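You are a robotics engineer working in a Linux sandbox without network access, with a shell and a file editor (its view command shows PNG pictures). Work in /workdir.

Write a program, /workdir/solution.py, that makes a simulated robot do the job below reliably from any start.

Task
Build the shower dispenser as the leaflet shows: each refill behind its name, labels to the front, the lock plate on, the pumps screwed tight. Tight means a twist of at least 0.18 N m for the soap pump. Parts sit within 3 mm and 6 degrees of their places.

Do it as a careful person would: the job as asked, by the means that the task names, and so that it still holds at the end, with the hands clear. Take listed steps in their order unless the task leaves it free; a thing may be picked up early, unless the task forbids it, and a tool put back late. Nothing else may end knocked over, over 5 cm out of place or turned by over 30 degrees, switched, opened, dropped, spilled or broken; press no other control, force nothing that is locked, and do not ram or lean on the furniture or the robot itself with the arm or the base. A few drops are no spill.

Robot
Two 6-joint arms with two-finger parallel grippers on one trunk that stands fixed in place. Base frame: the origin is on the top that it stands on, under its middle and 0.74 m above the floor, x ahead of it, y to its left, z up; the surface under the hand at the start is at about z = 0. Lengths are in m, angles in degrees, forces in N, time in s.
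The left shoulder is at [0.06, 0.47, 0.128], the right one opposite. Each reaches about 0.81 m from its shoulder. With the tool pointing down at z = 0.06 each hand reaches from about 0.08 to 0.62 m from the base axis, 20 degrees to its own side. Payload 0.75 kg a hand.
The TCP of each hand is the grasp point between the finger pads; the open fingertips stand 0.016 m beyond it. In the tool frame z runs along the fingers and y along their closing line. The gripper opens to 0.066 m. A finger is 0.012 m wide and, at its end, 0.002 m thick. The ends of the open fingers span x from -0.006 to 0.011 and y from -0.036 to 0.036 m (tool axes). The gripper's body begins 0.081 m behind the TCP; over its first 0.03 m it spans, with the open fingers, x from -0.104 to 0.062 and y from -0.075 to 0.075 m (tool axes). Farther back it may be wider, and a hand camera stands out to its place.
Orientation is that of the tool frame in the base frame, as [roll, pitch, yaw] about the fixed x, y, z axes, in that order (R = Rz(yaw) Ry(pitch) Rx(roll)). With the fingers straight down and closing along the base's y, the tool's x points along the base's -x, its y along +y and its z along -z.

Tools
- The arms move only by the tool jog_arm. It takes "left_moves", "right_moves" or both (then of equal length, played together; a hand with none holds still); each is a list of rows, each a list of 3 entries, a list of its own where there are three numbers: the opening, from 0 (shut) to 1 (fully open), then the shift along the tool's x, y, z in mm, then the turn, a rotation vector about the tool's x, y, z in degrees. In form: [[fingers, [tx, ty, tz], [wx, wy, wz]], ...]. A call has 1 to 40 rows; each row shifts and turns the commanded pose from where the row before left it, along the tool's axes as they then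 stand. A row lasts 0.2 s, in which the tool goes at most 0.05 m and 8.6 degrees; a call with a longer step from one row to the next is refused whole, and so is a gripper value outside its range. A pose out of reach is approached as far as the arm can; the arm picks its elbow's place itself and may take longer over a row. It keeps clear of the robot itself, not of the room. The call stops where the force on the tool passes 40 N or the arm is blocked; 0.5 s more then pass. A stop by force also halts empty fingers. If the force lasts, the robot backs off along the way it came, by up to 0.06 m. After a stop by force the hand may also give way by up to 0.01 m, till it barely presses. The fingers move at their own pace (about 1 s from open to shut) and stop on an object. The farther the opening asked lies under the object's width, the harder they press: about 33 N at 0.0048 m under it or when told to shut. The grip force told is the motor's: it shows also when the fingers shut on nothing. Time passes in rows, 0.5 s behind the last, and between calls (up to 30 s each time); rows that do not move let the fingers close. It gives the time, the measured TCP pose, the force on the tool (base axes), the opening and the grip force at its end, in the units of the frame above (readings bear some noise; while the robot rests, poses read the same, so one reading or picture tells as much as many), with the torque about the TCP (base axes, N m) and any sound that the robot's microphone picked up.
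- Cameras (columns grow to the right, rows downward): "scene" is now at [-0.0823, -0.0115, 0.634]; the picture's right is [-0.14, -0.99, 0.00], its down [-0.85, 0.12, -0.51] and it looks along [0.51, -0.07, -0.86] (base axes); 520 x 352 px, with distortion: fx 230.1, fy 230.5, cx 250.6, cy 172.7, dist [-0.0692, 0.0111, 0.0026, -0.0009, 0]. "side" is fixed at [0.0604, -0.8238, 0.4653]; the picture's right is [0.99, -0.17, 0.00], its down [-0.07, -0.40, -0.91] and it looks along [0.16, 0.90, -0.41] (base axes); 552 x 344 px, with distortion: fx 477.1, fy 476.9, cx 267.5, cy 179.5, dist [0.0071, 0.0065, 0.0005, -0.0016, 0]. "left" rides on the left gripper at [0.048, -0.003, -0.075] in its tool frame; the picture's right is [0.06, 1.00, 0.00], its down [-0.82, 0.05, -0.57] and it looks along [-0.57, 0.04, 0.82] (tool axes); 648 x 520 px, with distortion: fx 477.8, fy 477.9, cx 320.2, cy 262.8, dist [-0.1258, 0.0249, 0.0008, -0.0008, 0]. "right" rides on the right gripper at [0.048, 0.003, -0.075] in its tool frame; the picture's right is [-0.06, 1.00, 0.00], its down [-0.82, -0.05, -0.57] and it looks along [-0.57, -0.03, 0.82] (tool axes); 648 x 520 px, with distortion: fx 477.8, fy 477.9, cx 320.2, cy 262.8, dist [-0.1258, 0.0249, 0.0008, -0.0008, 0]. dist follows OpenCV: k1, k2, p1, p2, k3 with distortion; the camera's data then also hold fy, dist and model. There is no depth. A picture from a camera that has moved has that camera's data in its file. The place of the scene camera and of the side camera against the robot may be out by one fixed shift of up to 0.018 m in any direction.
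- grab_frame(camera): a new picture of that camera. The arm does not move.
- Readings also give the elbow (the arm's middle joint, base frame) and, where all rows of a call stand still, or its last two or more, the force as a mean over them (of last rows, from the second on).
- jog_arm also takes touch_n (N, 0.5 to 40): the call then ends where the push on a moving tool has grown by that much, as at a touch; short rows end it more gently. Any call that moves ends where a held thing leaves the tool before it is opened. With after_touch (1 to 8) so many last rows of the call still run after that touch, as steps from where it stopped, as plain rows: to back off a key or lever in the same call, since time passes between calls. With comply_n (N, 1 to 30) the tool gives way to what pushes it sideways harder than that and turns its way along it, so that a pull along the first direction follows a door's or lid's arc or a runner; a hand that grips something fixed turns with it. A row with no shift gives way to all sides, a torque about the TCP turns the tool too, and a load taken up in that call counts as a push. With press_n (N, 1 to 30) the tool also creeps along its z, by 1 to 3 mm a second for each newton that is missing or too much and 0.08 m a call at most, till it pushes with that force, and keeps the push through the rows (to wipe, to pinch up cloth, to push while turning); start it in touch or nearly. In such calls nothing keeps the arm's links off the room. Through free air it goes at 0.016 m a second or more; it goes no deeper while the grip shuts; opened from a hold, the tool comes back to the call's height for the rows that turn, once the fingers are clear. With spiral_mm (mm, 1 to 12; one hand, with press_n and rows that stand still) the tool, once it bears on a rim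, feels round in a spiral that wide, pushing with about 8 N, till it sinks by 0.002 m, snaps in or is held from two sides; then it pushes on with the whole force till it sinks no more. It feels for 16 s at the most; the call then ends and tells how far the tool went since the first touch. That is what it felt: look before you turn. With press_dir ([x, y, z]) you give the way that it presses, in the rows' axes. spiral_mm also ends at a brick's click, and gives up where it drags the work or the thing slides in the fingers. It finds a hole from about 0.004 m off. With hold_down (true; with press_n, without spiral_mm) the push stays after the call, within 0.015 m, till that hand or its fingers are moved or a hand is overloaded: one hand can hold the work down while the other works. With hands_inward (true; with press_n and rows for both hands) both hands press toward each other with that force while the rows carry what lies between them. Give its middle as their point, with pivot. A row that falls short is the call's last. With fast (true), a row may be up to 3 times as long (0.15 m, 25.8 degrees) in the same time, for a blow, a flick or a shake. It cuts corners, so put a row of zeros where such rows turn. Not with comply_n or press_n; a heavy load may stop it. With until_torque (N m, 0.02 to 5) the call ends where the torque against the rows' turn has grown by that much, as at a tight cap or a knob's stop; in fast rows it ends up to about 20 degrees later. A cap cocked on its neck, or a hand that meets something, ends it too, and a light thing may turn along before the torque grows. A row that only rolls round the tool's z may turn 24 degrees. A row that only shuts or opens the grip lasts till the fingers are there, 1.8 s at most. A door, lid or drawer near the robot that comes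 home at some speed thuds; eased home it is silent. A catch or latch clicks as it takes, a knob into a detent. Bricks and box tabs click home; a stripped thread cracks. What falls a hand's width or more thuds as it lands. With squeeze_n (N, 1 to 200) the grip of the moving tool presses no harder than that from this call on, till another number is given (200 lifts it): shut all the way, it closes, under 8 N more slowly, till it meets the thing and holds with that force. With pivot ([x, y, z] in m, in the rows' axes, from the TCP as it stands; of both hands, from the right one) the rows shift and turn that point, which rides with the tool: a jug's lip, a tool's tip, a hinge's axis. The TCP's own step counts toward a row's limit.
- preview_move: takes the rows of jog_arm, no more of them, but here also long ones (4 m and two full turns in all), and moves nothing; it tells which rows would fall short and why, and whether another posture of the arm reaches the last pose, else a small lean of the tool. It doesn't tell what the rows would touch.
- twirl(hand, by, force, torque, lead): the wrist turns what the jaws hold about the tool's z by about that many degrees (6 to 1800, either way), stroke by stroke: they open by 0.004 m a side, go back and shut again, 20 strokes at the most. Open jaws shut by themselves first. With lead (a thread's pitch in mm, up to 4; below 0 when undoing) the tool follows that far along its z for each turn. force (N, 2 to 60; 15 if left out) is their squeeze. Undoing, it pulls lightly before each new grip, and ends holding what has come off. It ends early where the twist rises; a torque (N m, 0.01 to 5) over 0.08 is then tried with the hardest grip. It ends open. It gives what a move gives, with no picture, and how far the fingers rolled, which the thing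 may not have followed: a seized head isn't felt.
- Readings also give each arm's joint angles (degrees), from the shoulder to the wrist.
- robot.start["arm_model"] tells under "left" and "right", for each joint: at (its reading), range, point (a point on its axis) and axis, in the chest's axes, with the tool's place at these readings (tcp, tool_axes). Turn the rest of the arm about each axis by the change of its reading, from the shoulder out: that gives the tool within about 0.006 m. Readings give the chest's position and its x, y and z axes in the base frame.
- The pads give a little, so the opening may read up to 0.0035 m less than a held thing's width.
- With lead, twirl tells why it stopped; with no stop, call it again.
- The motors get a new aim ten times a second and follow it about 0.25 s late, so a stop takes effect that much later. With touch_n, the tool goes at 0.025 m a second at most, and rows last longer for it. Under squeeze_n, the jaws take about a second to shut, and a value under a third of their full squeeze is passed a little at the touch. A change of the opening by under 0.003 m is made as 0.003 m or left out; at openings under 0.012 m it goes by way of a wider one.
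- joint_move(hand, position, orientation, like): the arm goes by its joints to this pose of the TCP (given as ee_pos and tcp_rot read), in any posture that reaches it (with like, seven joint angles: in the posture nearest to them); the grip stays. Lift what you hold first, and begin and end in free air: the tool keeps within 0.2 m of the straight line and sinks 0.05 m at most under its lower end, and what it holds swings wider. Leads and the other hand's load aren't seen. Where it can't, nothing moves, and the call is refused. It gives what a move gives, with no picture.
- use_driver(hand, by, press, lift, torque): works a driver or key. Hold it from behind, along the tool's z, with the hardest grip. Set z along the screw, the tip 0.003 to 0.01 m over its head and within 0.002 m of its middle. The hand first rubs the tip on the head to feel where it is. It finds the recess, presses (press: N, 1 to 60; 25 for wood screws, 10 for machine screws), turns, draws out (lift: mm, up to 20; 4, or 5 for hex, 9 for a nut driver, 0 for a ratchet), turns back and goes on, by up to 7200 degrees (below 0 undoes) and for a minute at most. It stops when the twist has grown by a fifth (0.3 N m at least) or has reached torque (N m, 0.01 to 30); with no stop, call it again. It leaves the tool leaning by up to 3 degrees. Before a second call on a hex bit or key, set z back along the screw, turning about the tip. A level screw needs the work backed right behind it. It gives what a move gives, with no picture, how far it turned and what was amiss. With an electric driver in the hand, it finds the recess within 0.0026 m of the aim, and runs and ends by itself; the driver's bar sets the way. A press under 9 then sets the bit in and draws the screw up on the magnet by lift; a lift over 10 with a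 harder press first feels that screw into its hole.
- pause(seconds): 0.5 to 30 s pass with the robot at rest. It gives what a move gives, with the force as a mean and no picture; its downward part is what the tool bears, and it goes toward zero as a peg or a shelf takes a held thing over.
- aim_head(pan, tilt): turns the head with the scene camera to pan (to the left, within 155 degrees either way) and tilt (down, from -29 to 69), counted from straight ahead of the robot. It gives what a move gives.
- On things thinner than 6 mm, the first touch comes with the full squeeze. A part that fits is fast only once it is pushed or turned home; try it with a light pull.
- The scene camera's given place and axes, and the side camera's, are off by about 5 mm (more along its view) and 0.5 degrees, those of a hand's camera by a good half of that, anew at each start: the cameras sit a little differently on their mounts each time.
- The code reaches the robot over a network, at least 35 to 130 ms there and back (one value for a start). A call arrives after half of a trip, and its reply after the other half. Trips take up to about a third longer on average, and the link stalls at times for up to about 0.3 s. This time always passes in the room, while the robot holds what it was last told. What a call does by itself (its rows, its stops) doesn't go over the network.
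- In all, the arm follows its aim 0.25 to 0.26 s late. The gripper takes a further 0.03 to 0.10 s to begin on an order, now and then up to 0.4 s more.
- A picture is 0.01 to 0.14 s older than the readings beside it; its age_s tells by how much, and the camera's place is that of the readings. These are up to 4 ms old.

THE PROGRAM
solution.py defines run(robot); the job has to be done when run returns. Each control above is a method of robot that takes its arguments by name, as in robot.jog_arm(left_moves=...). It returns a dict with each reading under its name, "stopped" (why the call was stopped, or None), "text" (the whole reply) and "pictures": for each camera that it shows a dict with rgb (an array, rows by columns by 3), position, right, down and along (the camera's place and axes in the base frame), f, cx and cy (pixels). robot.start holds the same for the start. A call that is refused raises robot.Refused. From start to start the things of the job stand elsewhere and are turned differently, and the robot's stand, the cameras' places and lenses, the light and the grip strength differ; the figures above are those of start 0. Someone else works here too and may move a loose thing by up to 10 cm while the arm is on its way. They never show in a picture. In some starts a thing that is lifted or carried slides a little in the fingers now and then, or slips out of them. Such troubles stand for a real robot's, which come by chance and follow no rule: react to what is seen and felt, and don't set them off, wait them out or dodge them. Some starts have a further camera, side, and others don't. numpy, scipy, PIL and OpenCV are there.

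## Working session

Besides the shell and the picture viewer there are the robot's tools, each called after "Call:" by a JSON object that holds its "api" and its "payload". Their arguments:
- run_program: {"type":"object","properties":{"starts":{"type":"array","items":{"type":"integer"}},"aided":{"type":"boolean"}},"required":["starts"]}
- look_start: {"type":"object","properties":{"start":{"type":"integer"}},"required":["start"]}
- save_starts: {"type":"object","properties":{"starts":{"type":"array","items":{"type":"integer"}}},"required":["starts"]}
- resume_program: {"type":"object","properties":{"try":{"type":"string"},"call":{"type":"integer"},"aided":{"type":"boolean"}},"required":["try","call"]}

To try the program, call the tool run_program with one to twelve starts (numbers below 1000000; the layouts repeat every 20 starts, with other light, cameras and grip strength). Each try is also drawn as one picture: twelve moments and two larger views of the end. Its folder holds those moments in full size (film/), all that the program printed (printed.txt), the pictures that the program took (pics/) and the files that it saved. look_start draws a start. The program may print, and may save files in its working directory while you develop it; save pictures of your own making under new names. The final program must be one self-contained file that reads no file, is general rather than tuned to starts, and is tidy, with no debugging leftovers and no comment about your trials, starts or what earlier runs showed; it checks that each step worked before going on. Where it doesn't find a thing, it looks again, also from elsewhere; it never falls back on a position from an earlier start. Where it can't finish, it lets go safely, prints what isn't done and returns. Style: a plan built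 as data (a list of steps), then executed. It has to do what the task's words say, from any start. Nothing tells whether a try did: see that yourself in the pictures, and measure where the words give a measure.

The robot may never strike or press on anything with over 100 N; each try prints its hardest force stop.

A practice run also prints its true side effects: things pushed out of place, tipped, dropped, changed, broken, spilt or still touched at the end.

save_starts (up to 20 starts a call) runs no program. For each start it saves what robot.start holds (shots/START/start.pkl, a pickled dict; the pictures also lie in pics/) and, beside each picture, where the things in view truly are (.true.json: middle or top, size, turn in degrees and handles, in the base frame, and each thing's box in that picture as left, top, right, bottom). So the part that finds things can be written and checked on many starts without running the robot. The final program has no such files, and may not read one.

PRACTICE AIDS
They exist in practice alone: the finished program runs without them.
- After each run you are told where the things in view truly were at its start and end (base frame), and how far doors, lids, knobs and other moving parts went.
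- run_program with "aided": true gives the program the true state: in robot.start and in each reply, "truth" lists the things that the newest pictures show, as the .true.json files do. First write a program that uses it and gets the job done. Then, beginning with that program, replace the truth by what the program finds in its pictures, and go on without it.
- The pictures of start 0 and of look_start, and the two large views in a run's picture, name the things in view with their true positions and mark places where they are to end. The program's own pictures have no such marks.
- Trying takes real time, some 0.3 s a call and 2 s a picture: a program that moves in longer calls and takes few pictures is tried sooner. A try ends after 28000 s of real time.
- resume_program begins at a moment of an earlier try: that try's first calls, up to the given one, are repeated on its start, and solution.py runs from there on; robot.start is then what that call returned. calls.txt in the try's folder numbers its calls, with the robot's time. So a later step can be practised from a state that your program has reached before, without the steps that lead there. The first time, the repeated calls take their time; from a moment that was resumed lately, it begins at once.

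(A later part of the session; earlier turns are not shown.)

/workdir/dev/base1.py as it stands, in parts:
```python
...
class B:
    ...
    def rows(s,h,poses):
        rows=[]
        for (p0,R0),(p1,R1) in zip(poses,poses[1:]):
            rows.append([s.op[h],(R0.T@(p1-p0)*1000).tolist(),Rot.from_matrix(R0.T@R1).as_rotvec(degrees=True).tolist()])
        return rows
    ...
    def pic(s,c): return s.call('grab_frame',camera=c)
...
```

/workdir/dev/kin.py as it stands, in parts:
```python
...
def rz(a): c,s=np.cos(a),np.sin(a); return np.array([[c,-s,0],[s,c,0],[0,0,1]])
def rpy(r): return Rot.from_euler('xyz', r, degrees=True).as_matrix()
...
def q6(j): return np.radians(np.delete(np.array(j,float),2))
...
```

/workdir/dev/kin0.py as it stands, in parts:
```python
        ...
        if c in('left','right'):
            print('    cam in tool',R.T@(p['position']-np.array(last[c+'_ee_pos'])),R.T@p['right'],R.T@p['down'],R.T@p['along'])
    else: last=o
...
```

Call:
{"api": "run_program", "payload": {"starts": [2,9,15], "aided": true}}

```text
start 2: the program ran to its end; ended at 167 s after 183 calls; force stops 0; side effects: none; picture: runs/005_start2/film.png
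truly, at the start (base frame, m): dispenser holder middle [0.294, -0.037, 0.07], turned -69.0 degrees; shampoo refill middle [0.355, 0.219, 0.06], turned -98.0 degrees; conditioner refill middle [0.247, 0.323, 0.06], turned 10.0 degrees; body wash refill middle [0.218, 0.175, 0.06], turned 180.0 degrees; lock plate middle [0.132, -0.034, 0.019], turned -96.0 degrees; soap pump middle [0.16, -0.262, 0.07], turned -11.0 degrees; soap pump middle [0.223, -0.275, 0.07], turned -12.0 degrees; soap pump middle [0.288, -0.288, 0.07], turned -12.0 degrees; leaflet middle [0.532, 0.057, 0.133], turned -89.0 degrees; pump stand middle [0.226, -0.267, 0.037], turned -102.0 degrees; plate rest middle [0.132, -0.034, 0.008], turned -96.0 degrees
truly, at the end (base frame, m): dispenser holder middle [0.355, -0.083, 0.07], turned -71.0 degrees; shampoo refill middle [0.355, 0.219, 0.06], turned -98.0 degrees; conditioner refill middle [0.247, 0.323, 0.06], turned 10.0 degrees; body wash refill middle [0.218, 0.175, 0.06], turned 180.0 degrees; lock plate middle [0.132, -0.034, 0.019], turned -96.0 degrees; soap pump middle [0.16, -0.262, 0.07], turned -11.0 degrees; soap pump middle [0.223, -0.275, 0.07], turned -12.0 degrees; soap pump middle [0.288, -0.288, 0.07], turned -12.0 degrees; pump stand middle [0.226, -0.267, 0.037], turned -102.0 degrees

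start 9: the program ran to its end; ended at 181 s after 183 calls; force stops 0; side effects: none; picture: runs/005_start9/film.png
truly, at the start (base frame, m): dispenser holder middle [0.32, 0.032, 0.07], turned 83.0 degrees; shampoo refill middle [0.406, 0.222, 0.06], turned 94.0 degrees; conditioner refill middle [0.354, 0.33, 0.06], turned -119.0 degrees; body wash refill middle [0.296, 0.237, 0.06], turned -70.0 degrees; lock plate middle [0.14, 0.061, 0.019], turned -79.0 degrees; soap pump middle [0.158, -0.247, 0.07], turned 2.0 degrees; soap pump middle [0.222, -0.245, 0.07], turned 2.0 degrees; soap pump middle [0.288, -0.243, 0.07], turned 2.0 degrees; pump stand middle [0.222, -0.237, 0.037], turned -88.0 degrees; plate rest middle [0.14, 0.061, 0.008], turned -79.0 degrees; leaflet middle [0.59, 0.115, 0.133], turned -85.0 degrees
truly, at the end (base frame, m): dispenser holder middle [0.32, 0.032, 0.07], turned 83.0 degrees; shampoo refill middle [0.406, 0.222, 0.06], turned 94.0 degrees; conditioner refill middle [0.354, 0.33, 0.06], turned -119.0 degrees; body wash refill middle [0.296, 0.237, 0.06], turned -70.0 degrees; lock plate middle [0.14, 0.061, 0.019], turned -79.0 degrees; soap pump middle [0.158, -0.247, 0.07], turned 2.0 degrees; soap pump middle [0.222, -0.245, 0.07], turned 2.0 degrees; soap pump middle [0.288, -0.243, 0.07], turned 2.0 degrees; pump stand middle [0.222, -0.237, 0.037], turned -88.0 degrees

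start 15: the program ran to its end; ended at 181 s after 183 calls; force stops 0; side effects: none; picture: runs/005_start15/film.png
truly, at the start (base frame, m): dispenser holder middle [0.289, 0.044, 0.07], turned 87.0 degrees; shampoo refill middle [0.333, 0.27, 0.06], turned -84.0 degrees; conditioner refill middle [0.325, 0.349, 0.06], turned -22.0 degrees; body wash refill middle [0.133, 0.232, 0.06], turned -66.0 degrees; lock plate middle [0.159, -0.037, 0.019], turned -105.0 degrees; soap pump middle [0.165, -0.291, 0.07], turned 17.0 degrees; soap pump middle [0.227, -0.272, 0.07], turned 17.0 degrees; soap pump middle [0.354, -0.354, 0.013], turned 144.0 degrees; leaflet middle [0.551, 0.099, 0.133], turned -96.0 degrees; plate rest middle [0.159, -0.037, 0.008], turned -105.0 degrees; pump stand middle [0.225, -0.263, 0.037], turned -73.0 degrees
truly, at the end (base frame, m): dispenser holder middle [0.289, 0.044, 0.07], turned 87.0 degrees; shampoo refill middle [0.333, 0.27, 0.06], turned -84.0 degrees; conditioner refill middle [0.325, 0.349, 0.06], turned -22.0 degrees; body wash refill middle [0.133, 0.232, 0.06], turned -66.0 degrees; lock plate middle [0.159, -0.037, 0.019], turned -105.0 degrees; soap pump middle [0.165, -0.291, 0.07], turned 17.0 degrees; soap pump middle [0.227, -0.272, 0.07], turned 17.0 degrees; soap pump middle [0.354, -0.354, 0.013], turned 144.0 degrees; pump stand middle [0.225, -0.263, 0.037], turned -73.0 degrees
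```

```bash
cd /workdir; python3 - <<'EOF'
import pickle,numpy as np,cv2
log=pickle.load(open('runs/005_start2/log.pkl','rb'))
prev=None
for i,(n,k,o) in enumerate(log):
    for t in o.get('truth',[]):
        if t['name']=='dispenser holder' and t['centre']!=prev:
            prev=t['centre']; print(i,n,t['centre'],t['yaw'],last['left_ee_pos'] if i else '', last['time_s'] if i else '')
    if 'left_ee_pos' in o: last=o
ims=[]
for n,k,o in log:
    if n=='grab_frame' and k['camera']=='right':
        ims.append(o['pictures']['right']['rgb'][::-1,::-1,::-1])
print(len(ims))
cv2.imwrite('tmp/a.png',np.vstack([np.hstack(ims[-6:][r*3:r*3+3]) for r in range(2)]))
log=pickle.load(open('runs/005_start15/log.pkl','rb'))
ims=[cv2.resize(o['pictures']['right']['rgb'][::-1,::-1,::-1],None,fx=.5,fy=.5,interpolation=cv2.INTER_AREA) for n,k,o in log if n=='grab_frame' and k['camera']=='right']
cv2.imwrite('tmp/b.png',np.vstack([np.hstack(ims[r*6:r*6+6]) for r in range(5)]))
EOF
```

```text
0 start [0.294, -0.037, 0.07] -69.0  
26 jog_arm [0.298, -0.04, 0.07] -69.0 [0.1528, 0.056, 0.2109] 29.2
27 grab_frame [0.331, -0.065, 0.07] -70.0 [0.2613, 0.1043, 0.1978] 30.7
28 jog_arm [0.355, -0.083, 0.07] -71.0 [0.2613, 0.1043, 0.1978] 30.7
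40
```

View /workdir/tmp/a.png

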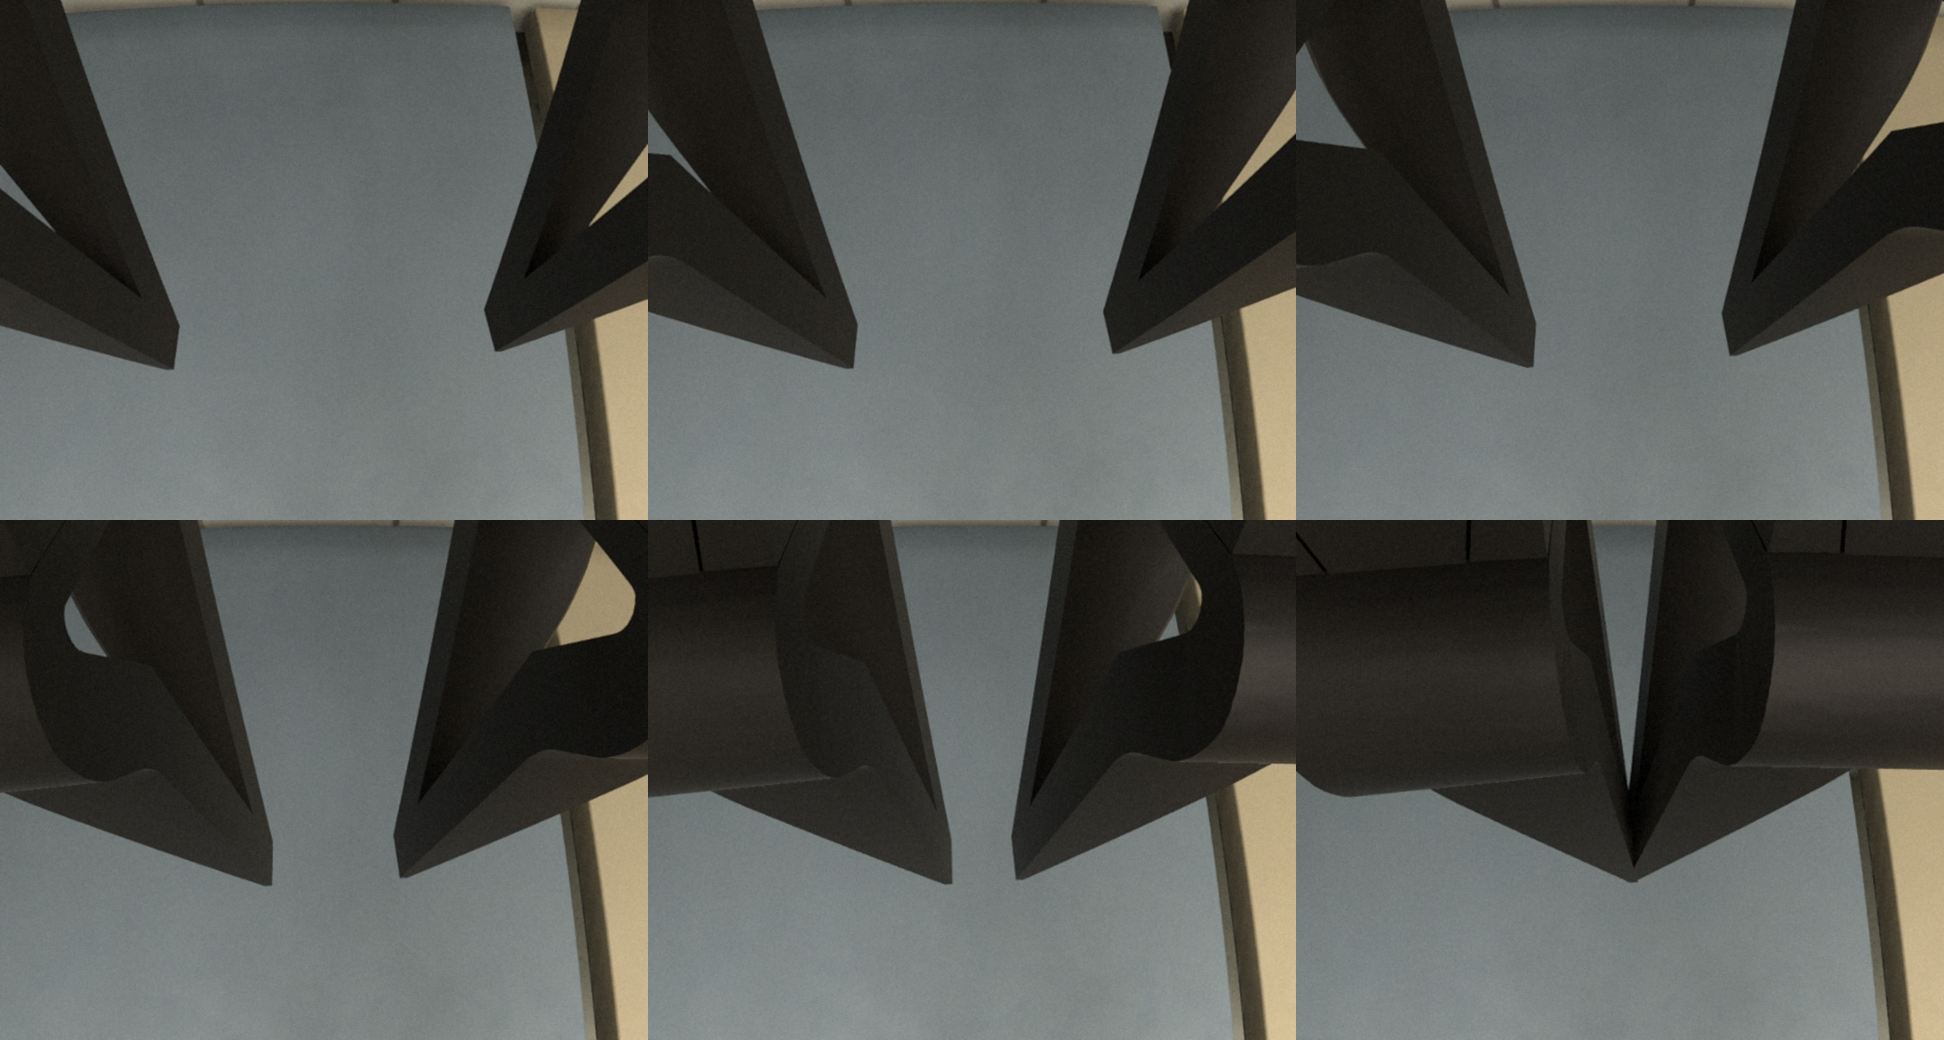

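View /workdir/tmp/b.png

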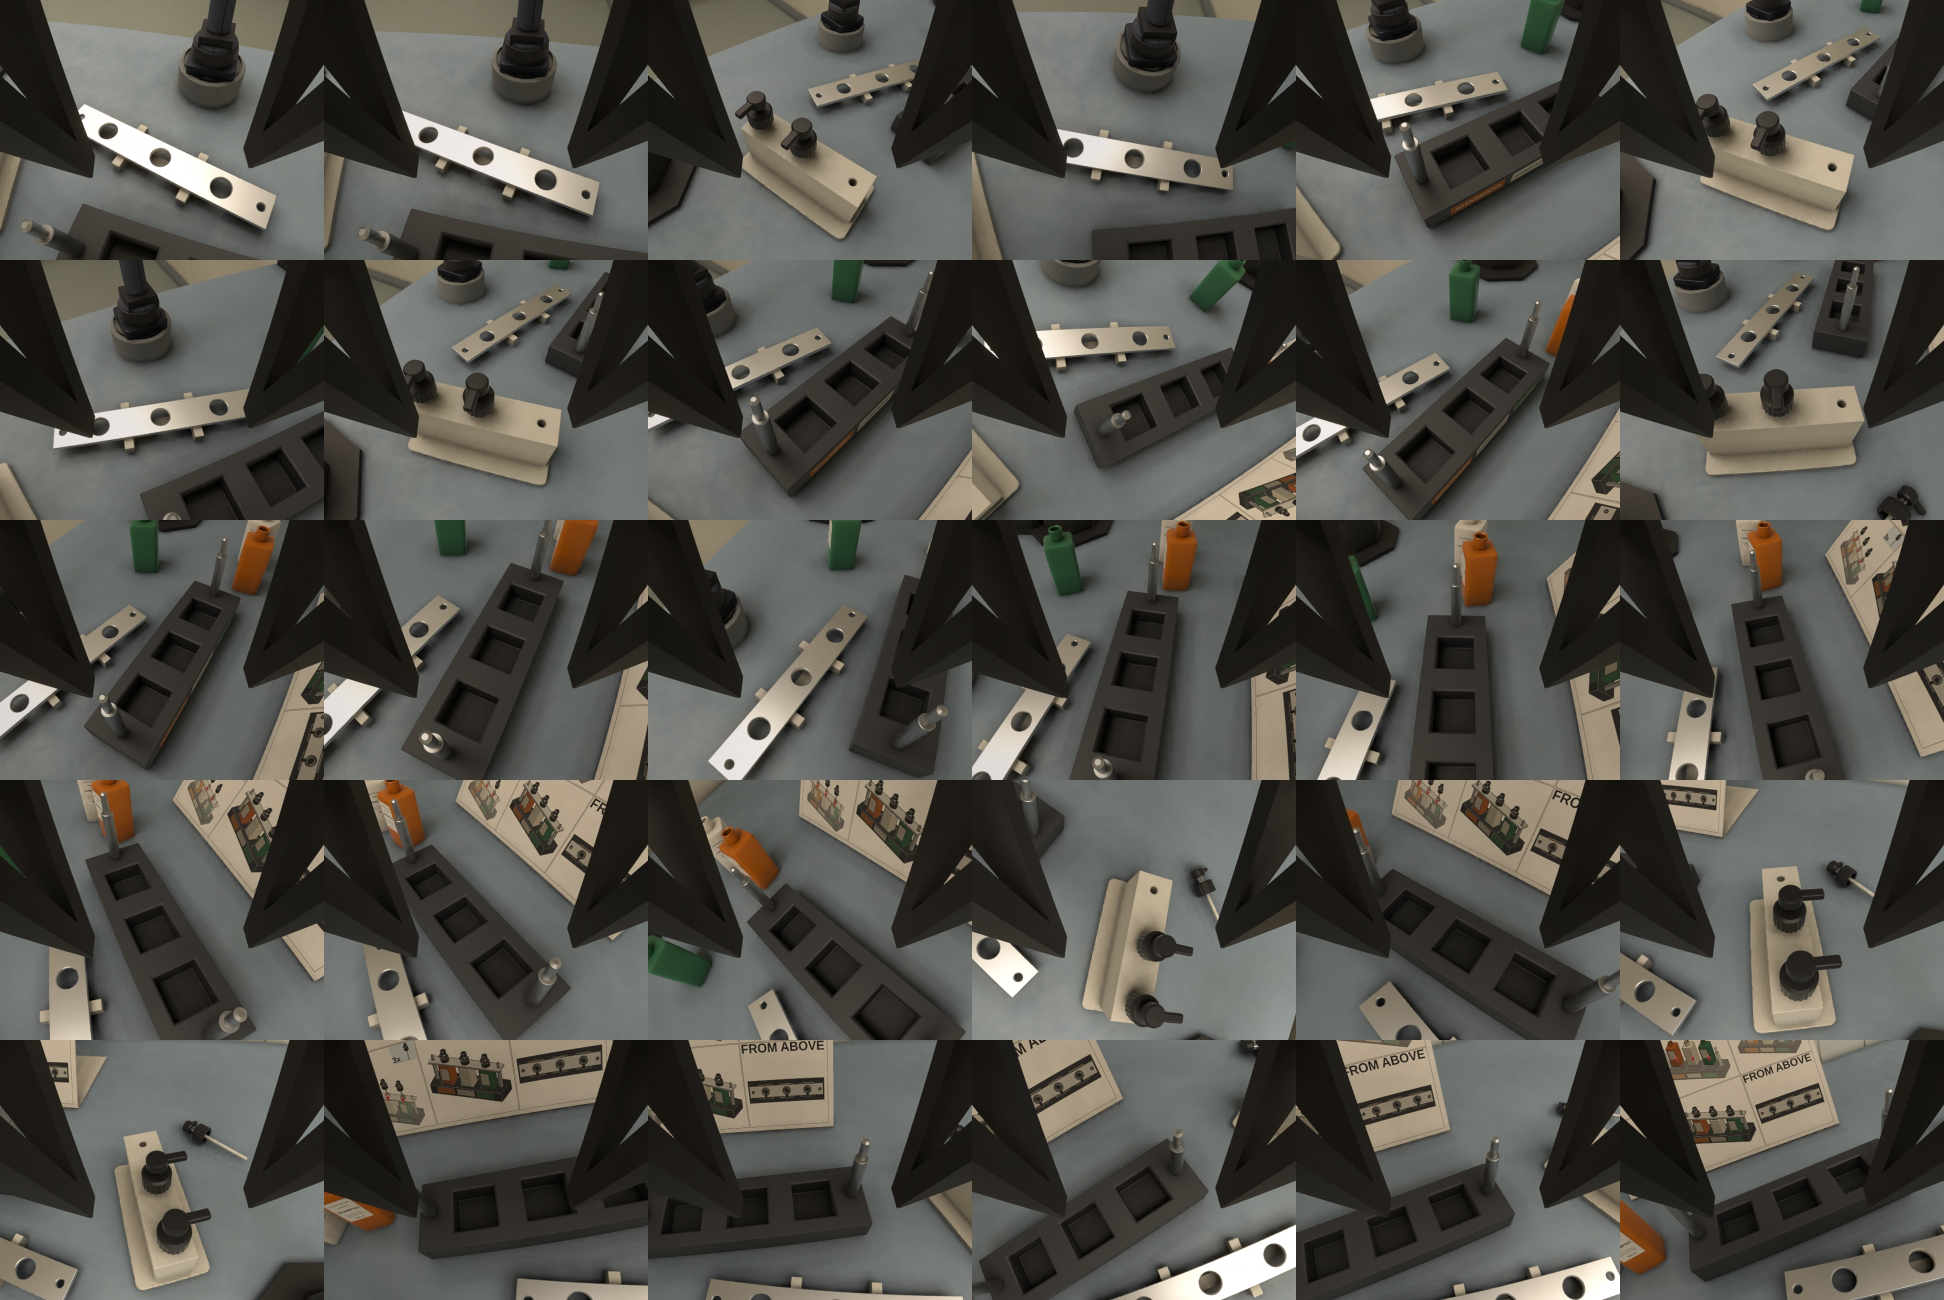

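```bash
cd /workdir; cat > dev/vis0.py <<'EOF'
import numpy as np, cv2
from scipy.spatial.transform import Rotation as Rot
from kin import *
X,Y,Z=np.eye(3)
def pose(p=(0,0,0),R=np.eye(3)):
    T=np.eye(4);T[:3,:3]=R;T[:3,3]=p;return T
def inv(T): return pose(-T[:3,:3].T@T[:3,3],T[:3,:3].T)
def app(T,P): return np.asarray(P)@T[:3,:3].T+T[:3,3]
def unit(v): return v/np.maximum(np.linalg.norm(v,axis=-1,keepdims=True),1e-12)
def dot(a,b): return np.einsum('...i,...i',a,b)
def ex(d): return pose(d[:3],Rot.from_rotvec(d[3:]).as_matrix())
def lg(T): return np.r_[T[:3,3],Rot.from_matrix(T[:3,:3]).as_rotvec()]
OUT,CREASE,MARK=0,1,2
NONE=np.zeros(3); DARK=-np.ones(3)/3**.5
class Shape:
    def __init__(s,tint): s.rows=[];s.boxes=[];s.cyls=[];s.tint=np.array(tint,float);s.tags=[]
    def add(s,p,t,n1,n2,kind,r=0,tint=None,w=1,tag=''):
        p=np.atleast_2d(p);n=len(p);b=lambda v:np.broadcast_to(np.array(v,float),(n,3))
        s.rows.append(np.c_[p,b(t),b(n1),b(n2),b(s.tint if tint is None else tint),np.full((n,3),[kind,r,w])]); s.tags+=[tag]*n
    def line(s,a,b,n1,n2,kind,n,**k):
        a,b=np.array(a,float),np.array(b,float); u=(np.arange(n)+.5)/n
        s.add(a+u[:,None]*(b-a),unit(b-a),n1,n2,kind,**k)
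    def ring(s,c,rad,up,kind,n,inward=False,**k):
        a=(np.arange(n)+.5)*2*np.pi/n; d=np.c_[np.cos(a),np.sin(a),0*a]
        s.add(np.array(c)+rad*d,np.cross(Z,d),up*Z,-d if inward else d,kind,**k)
    def rod(s,c,rad,z0,z1,n,**k):
        for n1,n2 in ((X,Y),(Y,-X),(-X,-Y),(-Y,X)): s.line((*c,z0),(*c,z1),n1,n2,OUT,n,r=rad,**k)
    def cyl(s,c,rad,z0,z1): s.cyls.append((*c,rad,z0,z1))
    def box(s,lo,hi,ns=None,r=0,kind=CREASE,trim=0,bottom=True,rz=None,**k):
        lo,hi=np.array(lo,float),np.array(hi,float); sh=0.3*max(r,rz or 0)*np.array([1,1,0])
        s.boxes.append((lo+sh,hi-sh))
        if ns is None: return
        E=np.eye(3)
        for i in range(3):
            j,l=(i+1)%3,(i+2)%3; rr=rz if (i==2 and rz is not None) else r
            if not ns[i]: continue
            for sj in (-1,1):
                for sl in (-1,1):
                    if not bottom and ((j==2 and sj<0) or (l==2 and sl<0)): continue
                    a=np.zeros(3);a[j]=hi[j]-rr if sj>0 else lo[j]+rr; a[l]=hi[l]-rr if sl>0 else lo[l]+rr
                    b=a.copy();tr=max(trim,r if i==2 else (rz or r));a[i]=lo[i]+tr;b[i]=hi[i]-tr
                    s.line(a,b,sj*E[j],sl*E[l],kind,ns[i],r=rr,**k)
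    def rect(s,c,u,v,normal,nu,nv,**k):
        c,u,v=(np.array(a,float) for a in (c,u,v))
        for sg in (-1,1):
            s.line(c+sg*v-.9*u,c+sg*v+.9*u,normal,sg*unit(v),MARK,nu,**k); s.line(c+sg*u-.9*v,c+sg*u+.9*v,normal,sg*unit(u),MARK,nv,**k)
    def done(s):
        A=np.vstack(s.rows); s.p,s.t,s.n1,s.n2,s.col=(A[:,i:i+3] for i in range(0,15,3)); s.kind,s.r,s.w=A[:,15:].T; s.tags=np.array(s.tags); return s
    def edges(s,eye):
        v=eye-s.p; vp=v-dot(v,s.t)[:,None]*s.t; d=np.linalg.norm(vp,axis=1); vp=unit(vp)
        n=np.cross(s.t,vp); n*=np.where(dot(n,s.n1+s.n2)<0,-1,1)[:,None]
        k=np.minimum(s.r/np.maximum(d,1e-6),.9)[:,None]; n=n*np.sqrt(1-k*k)+vp*k
        P=s.p+s.r[:,None]*n; v=unit(eye-P); f1,f2=dot(v,s.n1),dot(v,s.n2)
        sil=f1*f2<0
        ok=np.where(s.kind==OUT,sil,np.where(s.kind==CREASE,np.maximum(f1,f2)>0.03,f1>0.15))&(np.abs(dot(v,s.t))<0.98)
        mark=s.kind==MARK
        out=np.where(mark[:,None],s.n2,n)
        lift=np.where(mark[:,None],s.n1,np.where(sil[:,None],n,s.n1+s.n2))
        return P,out,lift,ok,sil|mark
    def hides(s,P,eye):
        D=eye-P; D=np.where(np.abs(D)<1e-9,1e-9,D); hit=np.zeros(len(P),bool)
        for lo,hi in s.boxes:
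            a,b=(lo-P)/D,(hi-P)/D
            hit|=np.maximum(np.minimum(a,b).max(1),0)<np.minimum(np.maximum(a,b).min(1),1)
        for x,y,r,z0,z1 in s.cyls:
            o=P[:,:2]-(x,y); A=dot(D[:,:2],D[:,:2]); B=dot(o,D[:,:2]); disc=B*B-A*(dot(o,o)-r*r); sq=np.sqrt(np.maximum(disc,0))
            a,b=(z0-P[:,2])/D[:,2],(z1-P[:,2])/D[:,2]
            hit|=np.maximum.reduce([(-B-sq)/A,np.minimum(a,b),0*a])<np.minimum.reduce([(-B+sq)/A,np.maximum(a,b),1+0*a])
        return hit
D0=dict(hL=145,hW=42,hH=35,pitch=72,pk=24.5,pkz=32,post=126,pr=7,pz=116,pr2=4,pz2=138,nw=32,nz=18,nh=11,
  bw=24,bh=100,brz=6,br=3,nr=11,nt=119,ni=8,niz=118,lw=18,lz=56,lh=26,
  plL=140,plW=21,plT=6,plh=12.5,pls=5.5,
  cr=15.5,c0=71,c1=92,hr=10,h0=104,h1=116,sw=4,sl=28.5,s0=109,s1=115,tr=3,
  stx=20,sty=85,stz=74,sbx=45,sby=90,sbz=4,sbr=8,rx=45,rw=5,ry=34,rh=16)
TINT={'shampoo refill':unit(np.array([1,-.1,-.8])),'conditioner refill':unit(np.array([1,.45,-.2])),'body wash refill':unit(np.array([-.6,.45,-.7]))}
def make(D):
    d=type('d',(),{k:v/1000 for k,v in D.items()}); M={}
    s=Shape(DARK); s.box((-d.hL,-d.hW,0),(d.hL,d.hW,d.hH),(50,16,6),trim=.003,tag='base')
    for i,n in enumerate(TINT):
        x=(i-1)*d.pitch
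        s.rect((x,0,d.pkz),d.pk*X,d.pk*Y,Z,8,8,tag='pocket')
        s.rect((x,-d.hW,d.nz),d.nw*X,d.nh*Z,-Y,8,3,tint=unit(np.array([[1,.3,-.2],[1,1,1],[-.3,1,.2]][i])),tag='name')
    s.boxes=[(np.array([-d.hL,-d.hW,0]),np.array([d.hL,d.hW,d.pkz]))]
    for x in (-d.post,d.post):
        s.rod((x,0),d.pr,d.hH+.01,d.pz-.002,12,tint=NONE,tag='post'); s.rod((x,0),d.pr2,d.pz+.002,d.pz2-.001,5,tint=NONE,tag='pin')
        s.ring((x,0,d.pz),d.pr,1,CREASE,12,tint=NONE,tag='sh'); s.ring((x,0,d.pz2),d.pr2,1,OUT,10,tint=NONE,tag='tip')
        s.cyl((x,0),d.pr,d.hH,d.pz); s.cyl((x,0),d.pr2,d.pz,d.pz2)
    M['dispenser holder']=s.done()
    for n,t in TINT.items():
        s=Shape(t); s.box((-d.bw,-d.bw,0),(d.bw,d.bw,d.bh),(10,10,22),r=d.br,rz=d.brz,kind=OUT,tag='body')
        s.rod((0,0),d.nr,d.bh+.003,d.nt-.002,5,tint=NONE,tag='neck'); s.cyl((0,0),d.nr,d.bh,d.nt)
        s.ring((0,0,d.nt),d.nr,1,CREASE,24,tint=NONE,w=.5,tag='rim'); s.ring((0,0,d.nt),d.ni,1,MARK,20,tint=DARK,tag='mouth')
        if 'cond' not in n: s.rect((0,-d.bw,d.lz),d.lw*X,d.lh*Z,-Y,7,9,tint=unit(np.array([.3,.6,1])),tag='label')
        M[n]=s.done()
    s=Shape(NONE); s.box((-d.plL,-d.plW,0),(d.plL,d.plW,d.plT),(50,8,0),trim=.002,bottom=False,tag='top')
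    for x in (-d.pitch,0,d.pitch): s.ring((x,0,d.plT),d.plh,1,MARK,24,tag='hole')
    for x in (-d.post,d.post): s.ring((x,0,d.plT),d.pls,1,MARK,12,tag='small')
    M['lock plate']=s.done()
    s=Shape(DARK)
    for r,a,b,n,tg in ((d.cr,d.c0,d.c1,32,'collar'),(d.hr,d.h0,d.h1,24,'head')):
        s.rod((0,0),r,a+.001,b-.001,6,tag=tg); s.cyl((0,0),r,a,b); s.ring((0,0,a),r,-1,OUT,n,tag=tg+'0'); s.ring((0,0,b),r,1,OUT,n,tag=tg+'1')
    s.box((-d.sw,-d.sl,d.s0),(d.sw,-.009,d.s1),(3,7,2),r=.001,kind=OUT,tag='spout')
    s.rod((0,0),d.tr,.002,d.c0-.012,14,tint=-DARK,tag='tube'); s.cyl((0,0),d.tr,0,d.c0); s.ring((0,0,0),d.tr,-1,OUT,8,tint=-DARK,tag='tip')
    M['soap pump']=s.done()
    s=Shape(TINT['conditioner refill']); s.box((-d.stx,-d.sty,d.sbz),(d.stx,d.sty,d.stz),(8,30,12),trim=.003,bottom=False,tag='block')
    s.box((-d.sbx,-d.sby,0),(d.sbx,d.sby,d.sbz),(14,30,0),kind=OUT,trim=d.sbr,tag='foot')
    M['pump stand']=s.done()
    return M
class View:
    def __init__(s,pic,opening=None):
        s.rgb=np.asarray(pic['rgb']); s.img=cv2.GaussianBlur(s.rgb.astype(np.float32),(0,0),0.7)
        s.f=np.array([pic['f'],pic.get('fy',pic['f'])]); s.c=np.array([pic['cx'],pic['cy']]); s.k=np.array(pic.get('dist',np.zeros(5)))
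        R=np.array([pic['right'],pic['down'],pic['along']]).T
        s.T0=pose(pic['position'],Rot.from_matrix(R).as_matrix()); s.T=s.T0.copy(); s.h,s.w=s.rgb.shape[:2]
        s.free=np.ones((s.h,s.w),bool)
    def pix(s,C):
        z=np.maximum(C[...,2],1e-3); x,y=C[...,0]/z,C[...,1]/z; r2=np.minimum(x*x+y*y,2.2); k1,k2,p1,p2,_=s.k
        g=1+k1*r2+k2*r2*r2
        return np.stack([x*g+2*p1*x*y+p2*(r2+2*x*x),y*g+p1*(r2+2*y*y)+2*p2*x*y],-1)*s.f+s.c
    def proj(s,P): return s.pix(app(inv(s.T),P))
    def rays(s,uv):
        K=np.array([[s.f[0],0,s.c[0]],[0,s.f[1],s.c[1]],[0,0,1]])
        xy=cv2.undistortPoints(np.array(uv,float).reshape(-1,1,2),K,s.k)[:,0]
        return np.c_[xy,np.ones(len(xy))]
    def inside(s,uv,m=3):
        ok=(uv[:,0]>m)&(uv[:,0]<s.w-1-m)&(uv[:,1]>m)&(uv[:,1]<s.h-1-m)
        i=np.where(ok[:,None],uv,0).round().astype(int); return ok&s.free[i[:,1],i[:,0]]
def sample(view,shape,T,others):
    """visible edge points"""
    eye=app(inv(T),view.T[:3,3]); P,out,lift,ok,signed=shape.edges(eye)
    A=inv(view.T)@T; C=app(A,P); uv=view.pix(C); ok&=(C[:,2]>.02)&view.inside(uv)
    i=np.flatnonzero(ok); Q=P[i]+.0012*lift[i]; hid=shape.hides(Q,eye)
    for sh,To in others:
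        hid|=sh.hides(app(inv(To)@T,Q),app(inv(To),view.T[:3,3]))
    i=i[~hid]
    t=unit(view.pix(C[i]+1e-4*shape.t[i]@A[:3,:3].T)-uv[i]); n=np.c_[-t[:,1],t[:,0]]
    n*=np.where(dot(n,view.pix(C[i]+1e-4*out[i]@A[:3,:3].T)-uv[i])<0,-1,1)[:,None]
    return dict(i=i,P=P[i],C=C[i],uv=uv[i],n=n,t=t,col=shape.col[i]*signed[i,None],w=shape.w[i]*np.where(signed[i],1,.5))
def profile(view,e,L):
    s=np.arange(-L-1,L+1.01,.5,dtype=np.float32); acc=0
    for o in (-2,0,2):
        xy=((e['uv']+o*e['t'])[:,None]+s[None,:,None]*e['n'][:,None]).astype(np.float32)
        acc=acc+cv2.remap(view.img,xy[...,0],xy[...,1],cv2.INTER_LINEAR,borderMode=cv2.BORDER_REPLICATE)/3
    g=(acc[:,:-4]-acc[:,4:]); lum=(acc[:,:-4]+acc[:,4:]).mean(2)/2
    m=np.where(e['col'].any(1)[:,None],np.maximum(dot(g,e['col'][:,None]),0),np.linalg.norm(g,axis=2)*.8)
    return s[2:-2],m/np.sqrt((lum+20)/100)
def match(view,e,L,sig):
    s,m=profile(view,e,L); a,b,c=m[:,:-2],m[:,1:-1],m[:,2:]
    pk=(b>a)&(b>=c)&(b>4); off=s[1:-1]+.25*(a-c)/np.minimum(a-2*b+c,-1e-6)*pk
    st=np.where(pk,b*b/(b*b+100),0)*np.sqrt(b/(m.max(1,keepdims=True)+1e-6)); sc=st/(1+(off/sig)**2)
    j=sc.argmax(1); r=np.arange(len(j)); return off[r,j],st[r,j]
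def draw(view,items,scale=2,gamma=.7):
    im=cv2.resize((255*(view.rgb[...,::-1]/255.)**gamma).astype(np.uint8),None,fx=scale,fy=scale,interpolation=cv2.INTER_CUBIC)
    for k,(sh,T) in enumerate(items):
        e=sample(view,sh,T,items[:k]+items[k+1:])
        for u,c in zip(e['uv'],e['col']):
            cv2.circle(im,tuple(np.round(((u+.5)*scale-.5)*8).astype(int)),9,(0,0,255) if c.any() else (255,0,255),-1,cv2.LINE_AA,3)
    return im
EOF
cat > dev/data.py <<'EOF'
from vis0 import *
import pickle
OFF={'dispenser holder':(0,0,.07),'shampoo refill':(0,0,.06),'conditioner refill':(0,0,.06),'body wash refill':(0,0,.06),'lock plate':(0,0,.003),'soap pump':(0,-.0065,.058),'pump stand':(0,0,.037)}
def tpose(t):
    R=rz(np.radians(t['yaw'])); return pose(np.array(t['centre'])-R@OFF[t['name']],R)
def finger_mask(v,h,op):
    g=op/2; m=np.zeros((v.h,v.w),np.uint8); A=v.mount
    for sg in(-1,1):
        P=np.array([[-.007,g-.001,.017],[.006,g-.001,.017],[.006,g+.004,.017],[.02,g+.032,-.03],[-.024,g,-.05],[.0,g+.04,-.05],[-.03,g+.04,-.05]])*[1,sg,1]
        uv=v.pix(app(inv(A),P)); cv2.fillConvexPoly(m,cv2.convexHull(uv.round().astype(np.int32)),1)
    dark=cv2.GaussianBlur(v.img.mean(2),(0,0),2)
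    return cv2.dilate(m,np.ones((25,25),np.uint8))==0
def load(run):
    log=pickle.load(open(f'/workdir/runs/{run}/log.pkl','rb')); out=[]; world={}
    for idx,(n,k,o) in enumerate(log):
        if 'left_ee_pos' in o: last=o
        tr=[t for t in o.get('truth',[]) if t['name'] in OFF]
        for t in tr:
            if t['name']=='soap pump':
                if t['tilt']>20: continue
                key='soap pump%d'%round(t['centre'][0]/0.05)
            else: key=t['name']
            world[key]=t
        if n=='grab_frame' and k['camera'] in('left','right'):
            h=k['camera']; v=View(o['pictures'][h]); v.hand=h; v.q=q6(last[h+'_joint angles']); v.idx=idx; v.run=run
            v.tool=pose(last[h+'_ee_pos'],rpy(last[h+'_tcp_rot'])); v.op=last[h+'_opening']; v.mount=inv(v.tool)@v.T0
            v.free=finger_mask(v,h,v.op); v.world=dict(world); v.last=last; out.append(v)
    return out
def items(v,M): return [(M[t['name']],tpose(t)) for t in v.world.values()]
def shift_search(v,its,rng=60):
    g=v.img; gx=cv2.Sobel(g,-1,1,0)/4; gy=cv2.Sobel(g,-1,0,1)/4
    es=[sample(v,sh,T,its[:k]+its[k+1:]) for k,(sh,T) in enumerate(its)]
    uv=np.vstack([e['uv'] for e in es]); n=np.vstack([e['n'] for e in es])
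    if len(uv)<30: return None
    b=(np.round(np.arctan2(n[:,1],n[:,0])/np.pi*12)%12).astype(int); S=np.zeros((2*rng+1,)*2)
    for k in set(b):
        a=k*np.pi/12; m=np.linalg.norm(gx*np.cos(a)+gy*np.sin(a),axis=2); m2=np.linalg.norm(-gx*np.sin(a)+gy*np.cos(a),axis=2)
        m=np.maximum(m-1.5*m2,0); m=m*m/(m*m+150)*v.free
        m=cv2.GaussianBlur(cv2.dilate(m.astype(np.float32),np.ones((5,5))),(0,0),2); m=np.pad(m,rng)
        for x,y in uv[b==k].round().astype(int): S+=m[y:y+2*rng+1,x:x+2*rng+1]
    y,x=np.unravel_index(S.argmax(),S.shape); return np.array([x-rng,y-rng]),uv.mean(0)
def cam_jac(v,e):
    C=e['C']; J=np.zeros((len(C),6))
    for k in range(6):
        d=np.zeros(6);d[k]=1e-5; J[:,k]=dot(v.pix(app(inv(ex(d)),C))-e['uv'],e['n'])/1e-5
    return J
def fit_cam(v,its,sched=((20,10),(14,7),(10,5),(8,3),(6,2),(4,1.5),(4,1),(3,1))):
    W=np.diag(1/np.r_[[.015]*3,[.08]*3]**2)
    for L,sig in sched:
        H=W.copy(); g=-W@lg(inv(v.T0)@v.T); tot=0;good=0
        for k,(sh,T) in enumerate(its):
            e=sample(v,sh,T,its[:k]+its[k+1:])
            if not len(e['i']): continue
            off,st=match(v,e,L,sig); J=cam_jac(v,e); w=e['w']*st/(1+(off/sig)**2)/sig**2
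            H+=J.T@(J*w[:,None]); g+=J.T@(w*off); tot+=len(w); good+=((abs(off)<1.5)&(st>.3)).sum()
        v.T=v.T@ex(np.linalg.solve(H,g))
    v.H=H; return good,tot
EOF
cat > dev/t1.py <<'EOF'
from data import *
np.set_printoptions(precision=1,suppress=True,linewidth=200)
M=make(D0); V=load('005_start9'); ims=[]
for v in V[0:34:6]+V[40:74:6]:
    its=items(v,M); r=shift_search(v,its)
    if r is None: continue
    sh,c=r; a,b=v.rays([c,c+sh]); v.T=v.T@pose(R=Rot.align_vectors([a],[b])[0].as_matrix())
    g=fit_cam(v,its); d=lg(inv(v.tool)@v.T@inv(v.mount)); print(v.idx,v.hand,sh,g,d[:3]*1000,np.degrees(d[3:]))
    ims.append(draw(v,its,1.4)[::-1,::-1])
cv2.imwrite('/workdir/tmp/a.png',np.vstack([np.hstack(ims[i:i+2]) for i in (0,2)]))
cv2.imwrite('/workdir/tmp/b.png',np.vstack([np.hstack(ims[i:i+2]) for i in (6,8)]))
EOF
cd dev; time python3 t1.py
```

```text
5 left [14 -3] (np.int64(161), 245) [ 3.6 -5.8  1. ] [ 0.7 -1.7  0.3]
17 left [14 11] (np.int64(209), 316) [ 8.7 -4.2  0.1] [ 1.5 -0.4  0.1]
29 left [-3 19] (np.int64(226), 536) [8.  3.7 1.7] [ 1.2  1.9 -0.3]
41 left [-10  21] (np.int64(301), 541) [ 4.2  4.3 -1.6] [-0.5  2.6  0.1]
53 left [-18  14] (np.int64(278), 370) [0.6 6.9 0.6] [-1.1  2.3 -0.1]
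65 left [ -5 -14] (np.int64(294), 508) [4.6 0.8 3.3] [-1.1 -3.2  0.1]
95 right [9 7] (np.int64(243), 364) [ 3.1 -3.5  5.4] [ 0.1 -0.3  0.7]
107 right [ 0 -1] (np.int64(210), 284) [-2.3  1.1  3.4] [ 0.1 -0.1  0.7]
119 right [-4  4] (np.int64(166), 255) [ 0.2 -1.5  3.7] [-1.3 -0.6  0.7]
131 right [-3  1] (np.int64(445), 628) [4.7 2.6 6.9] [-0.7 -1.5  0.5]
143 right [-8 11] (np.int64(160), 199) [8.1 3.6 8.6] [-0.4 -1.2  0.6]
155 right [ 1 11] (np.int64(169), 299) [ 7.1  1.4 -0.9] [0.1 0.2 0.7]
real	0m5.706s
user	0m4.948s
sys	0m0.851s
```

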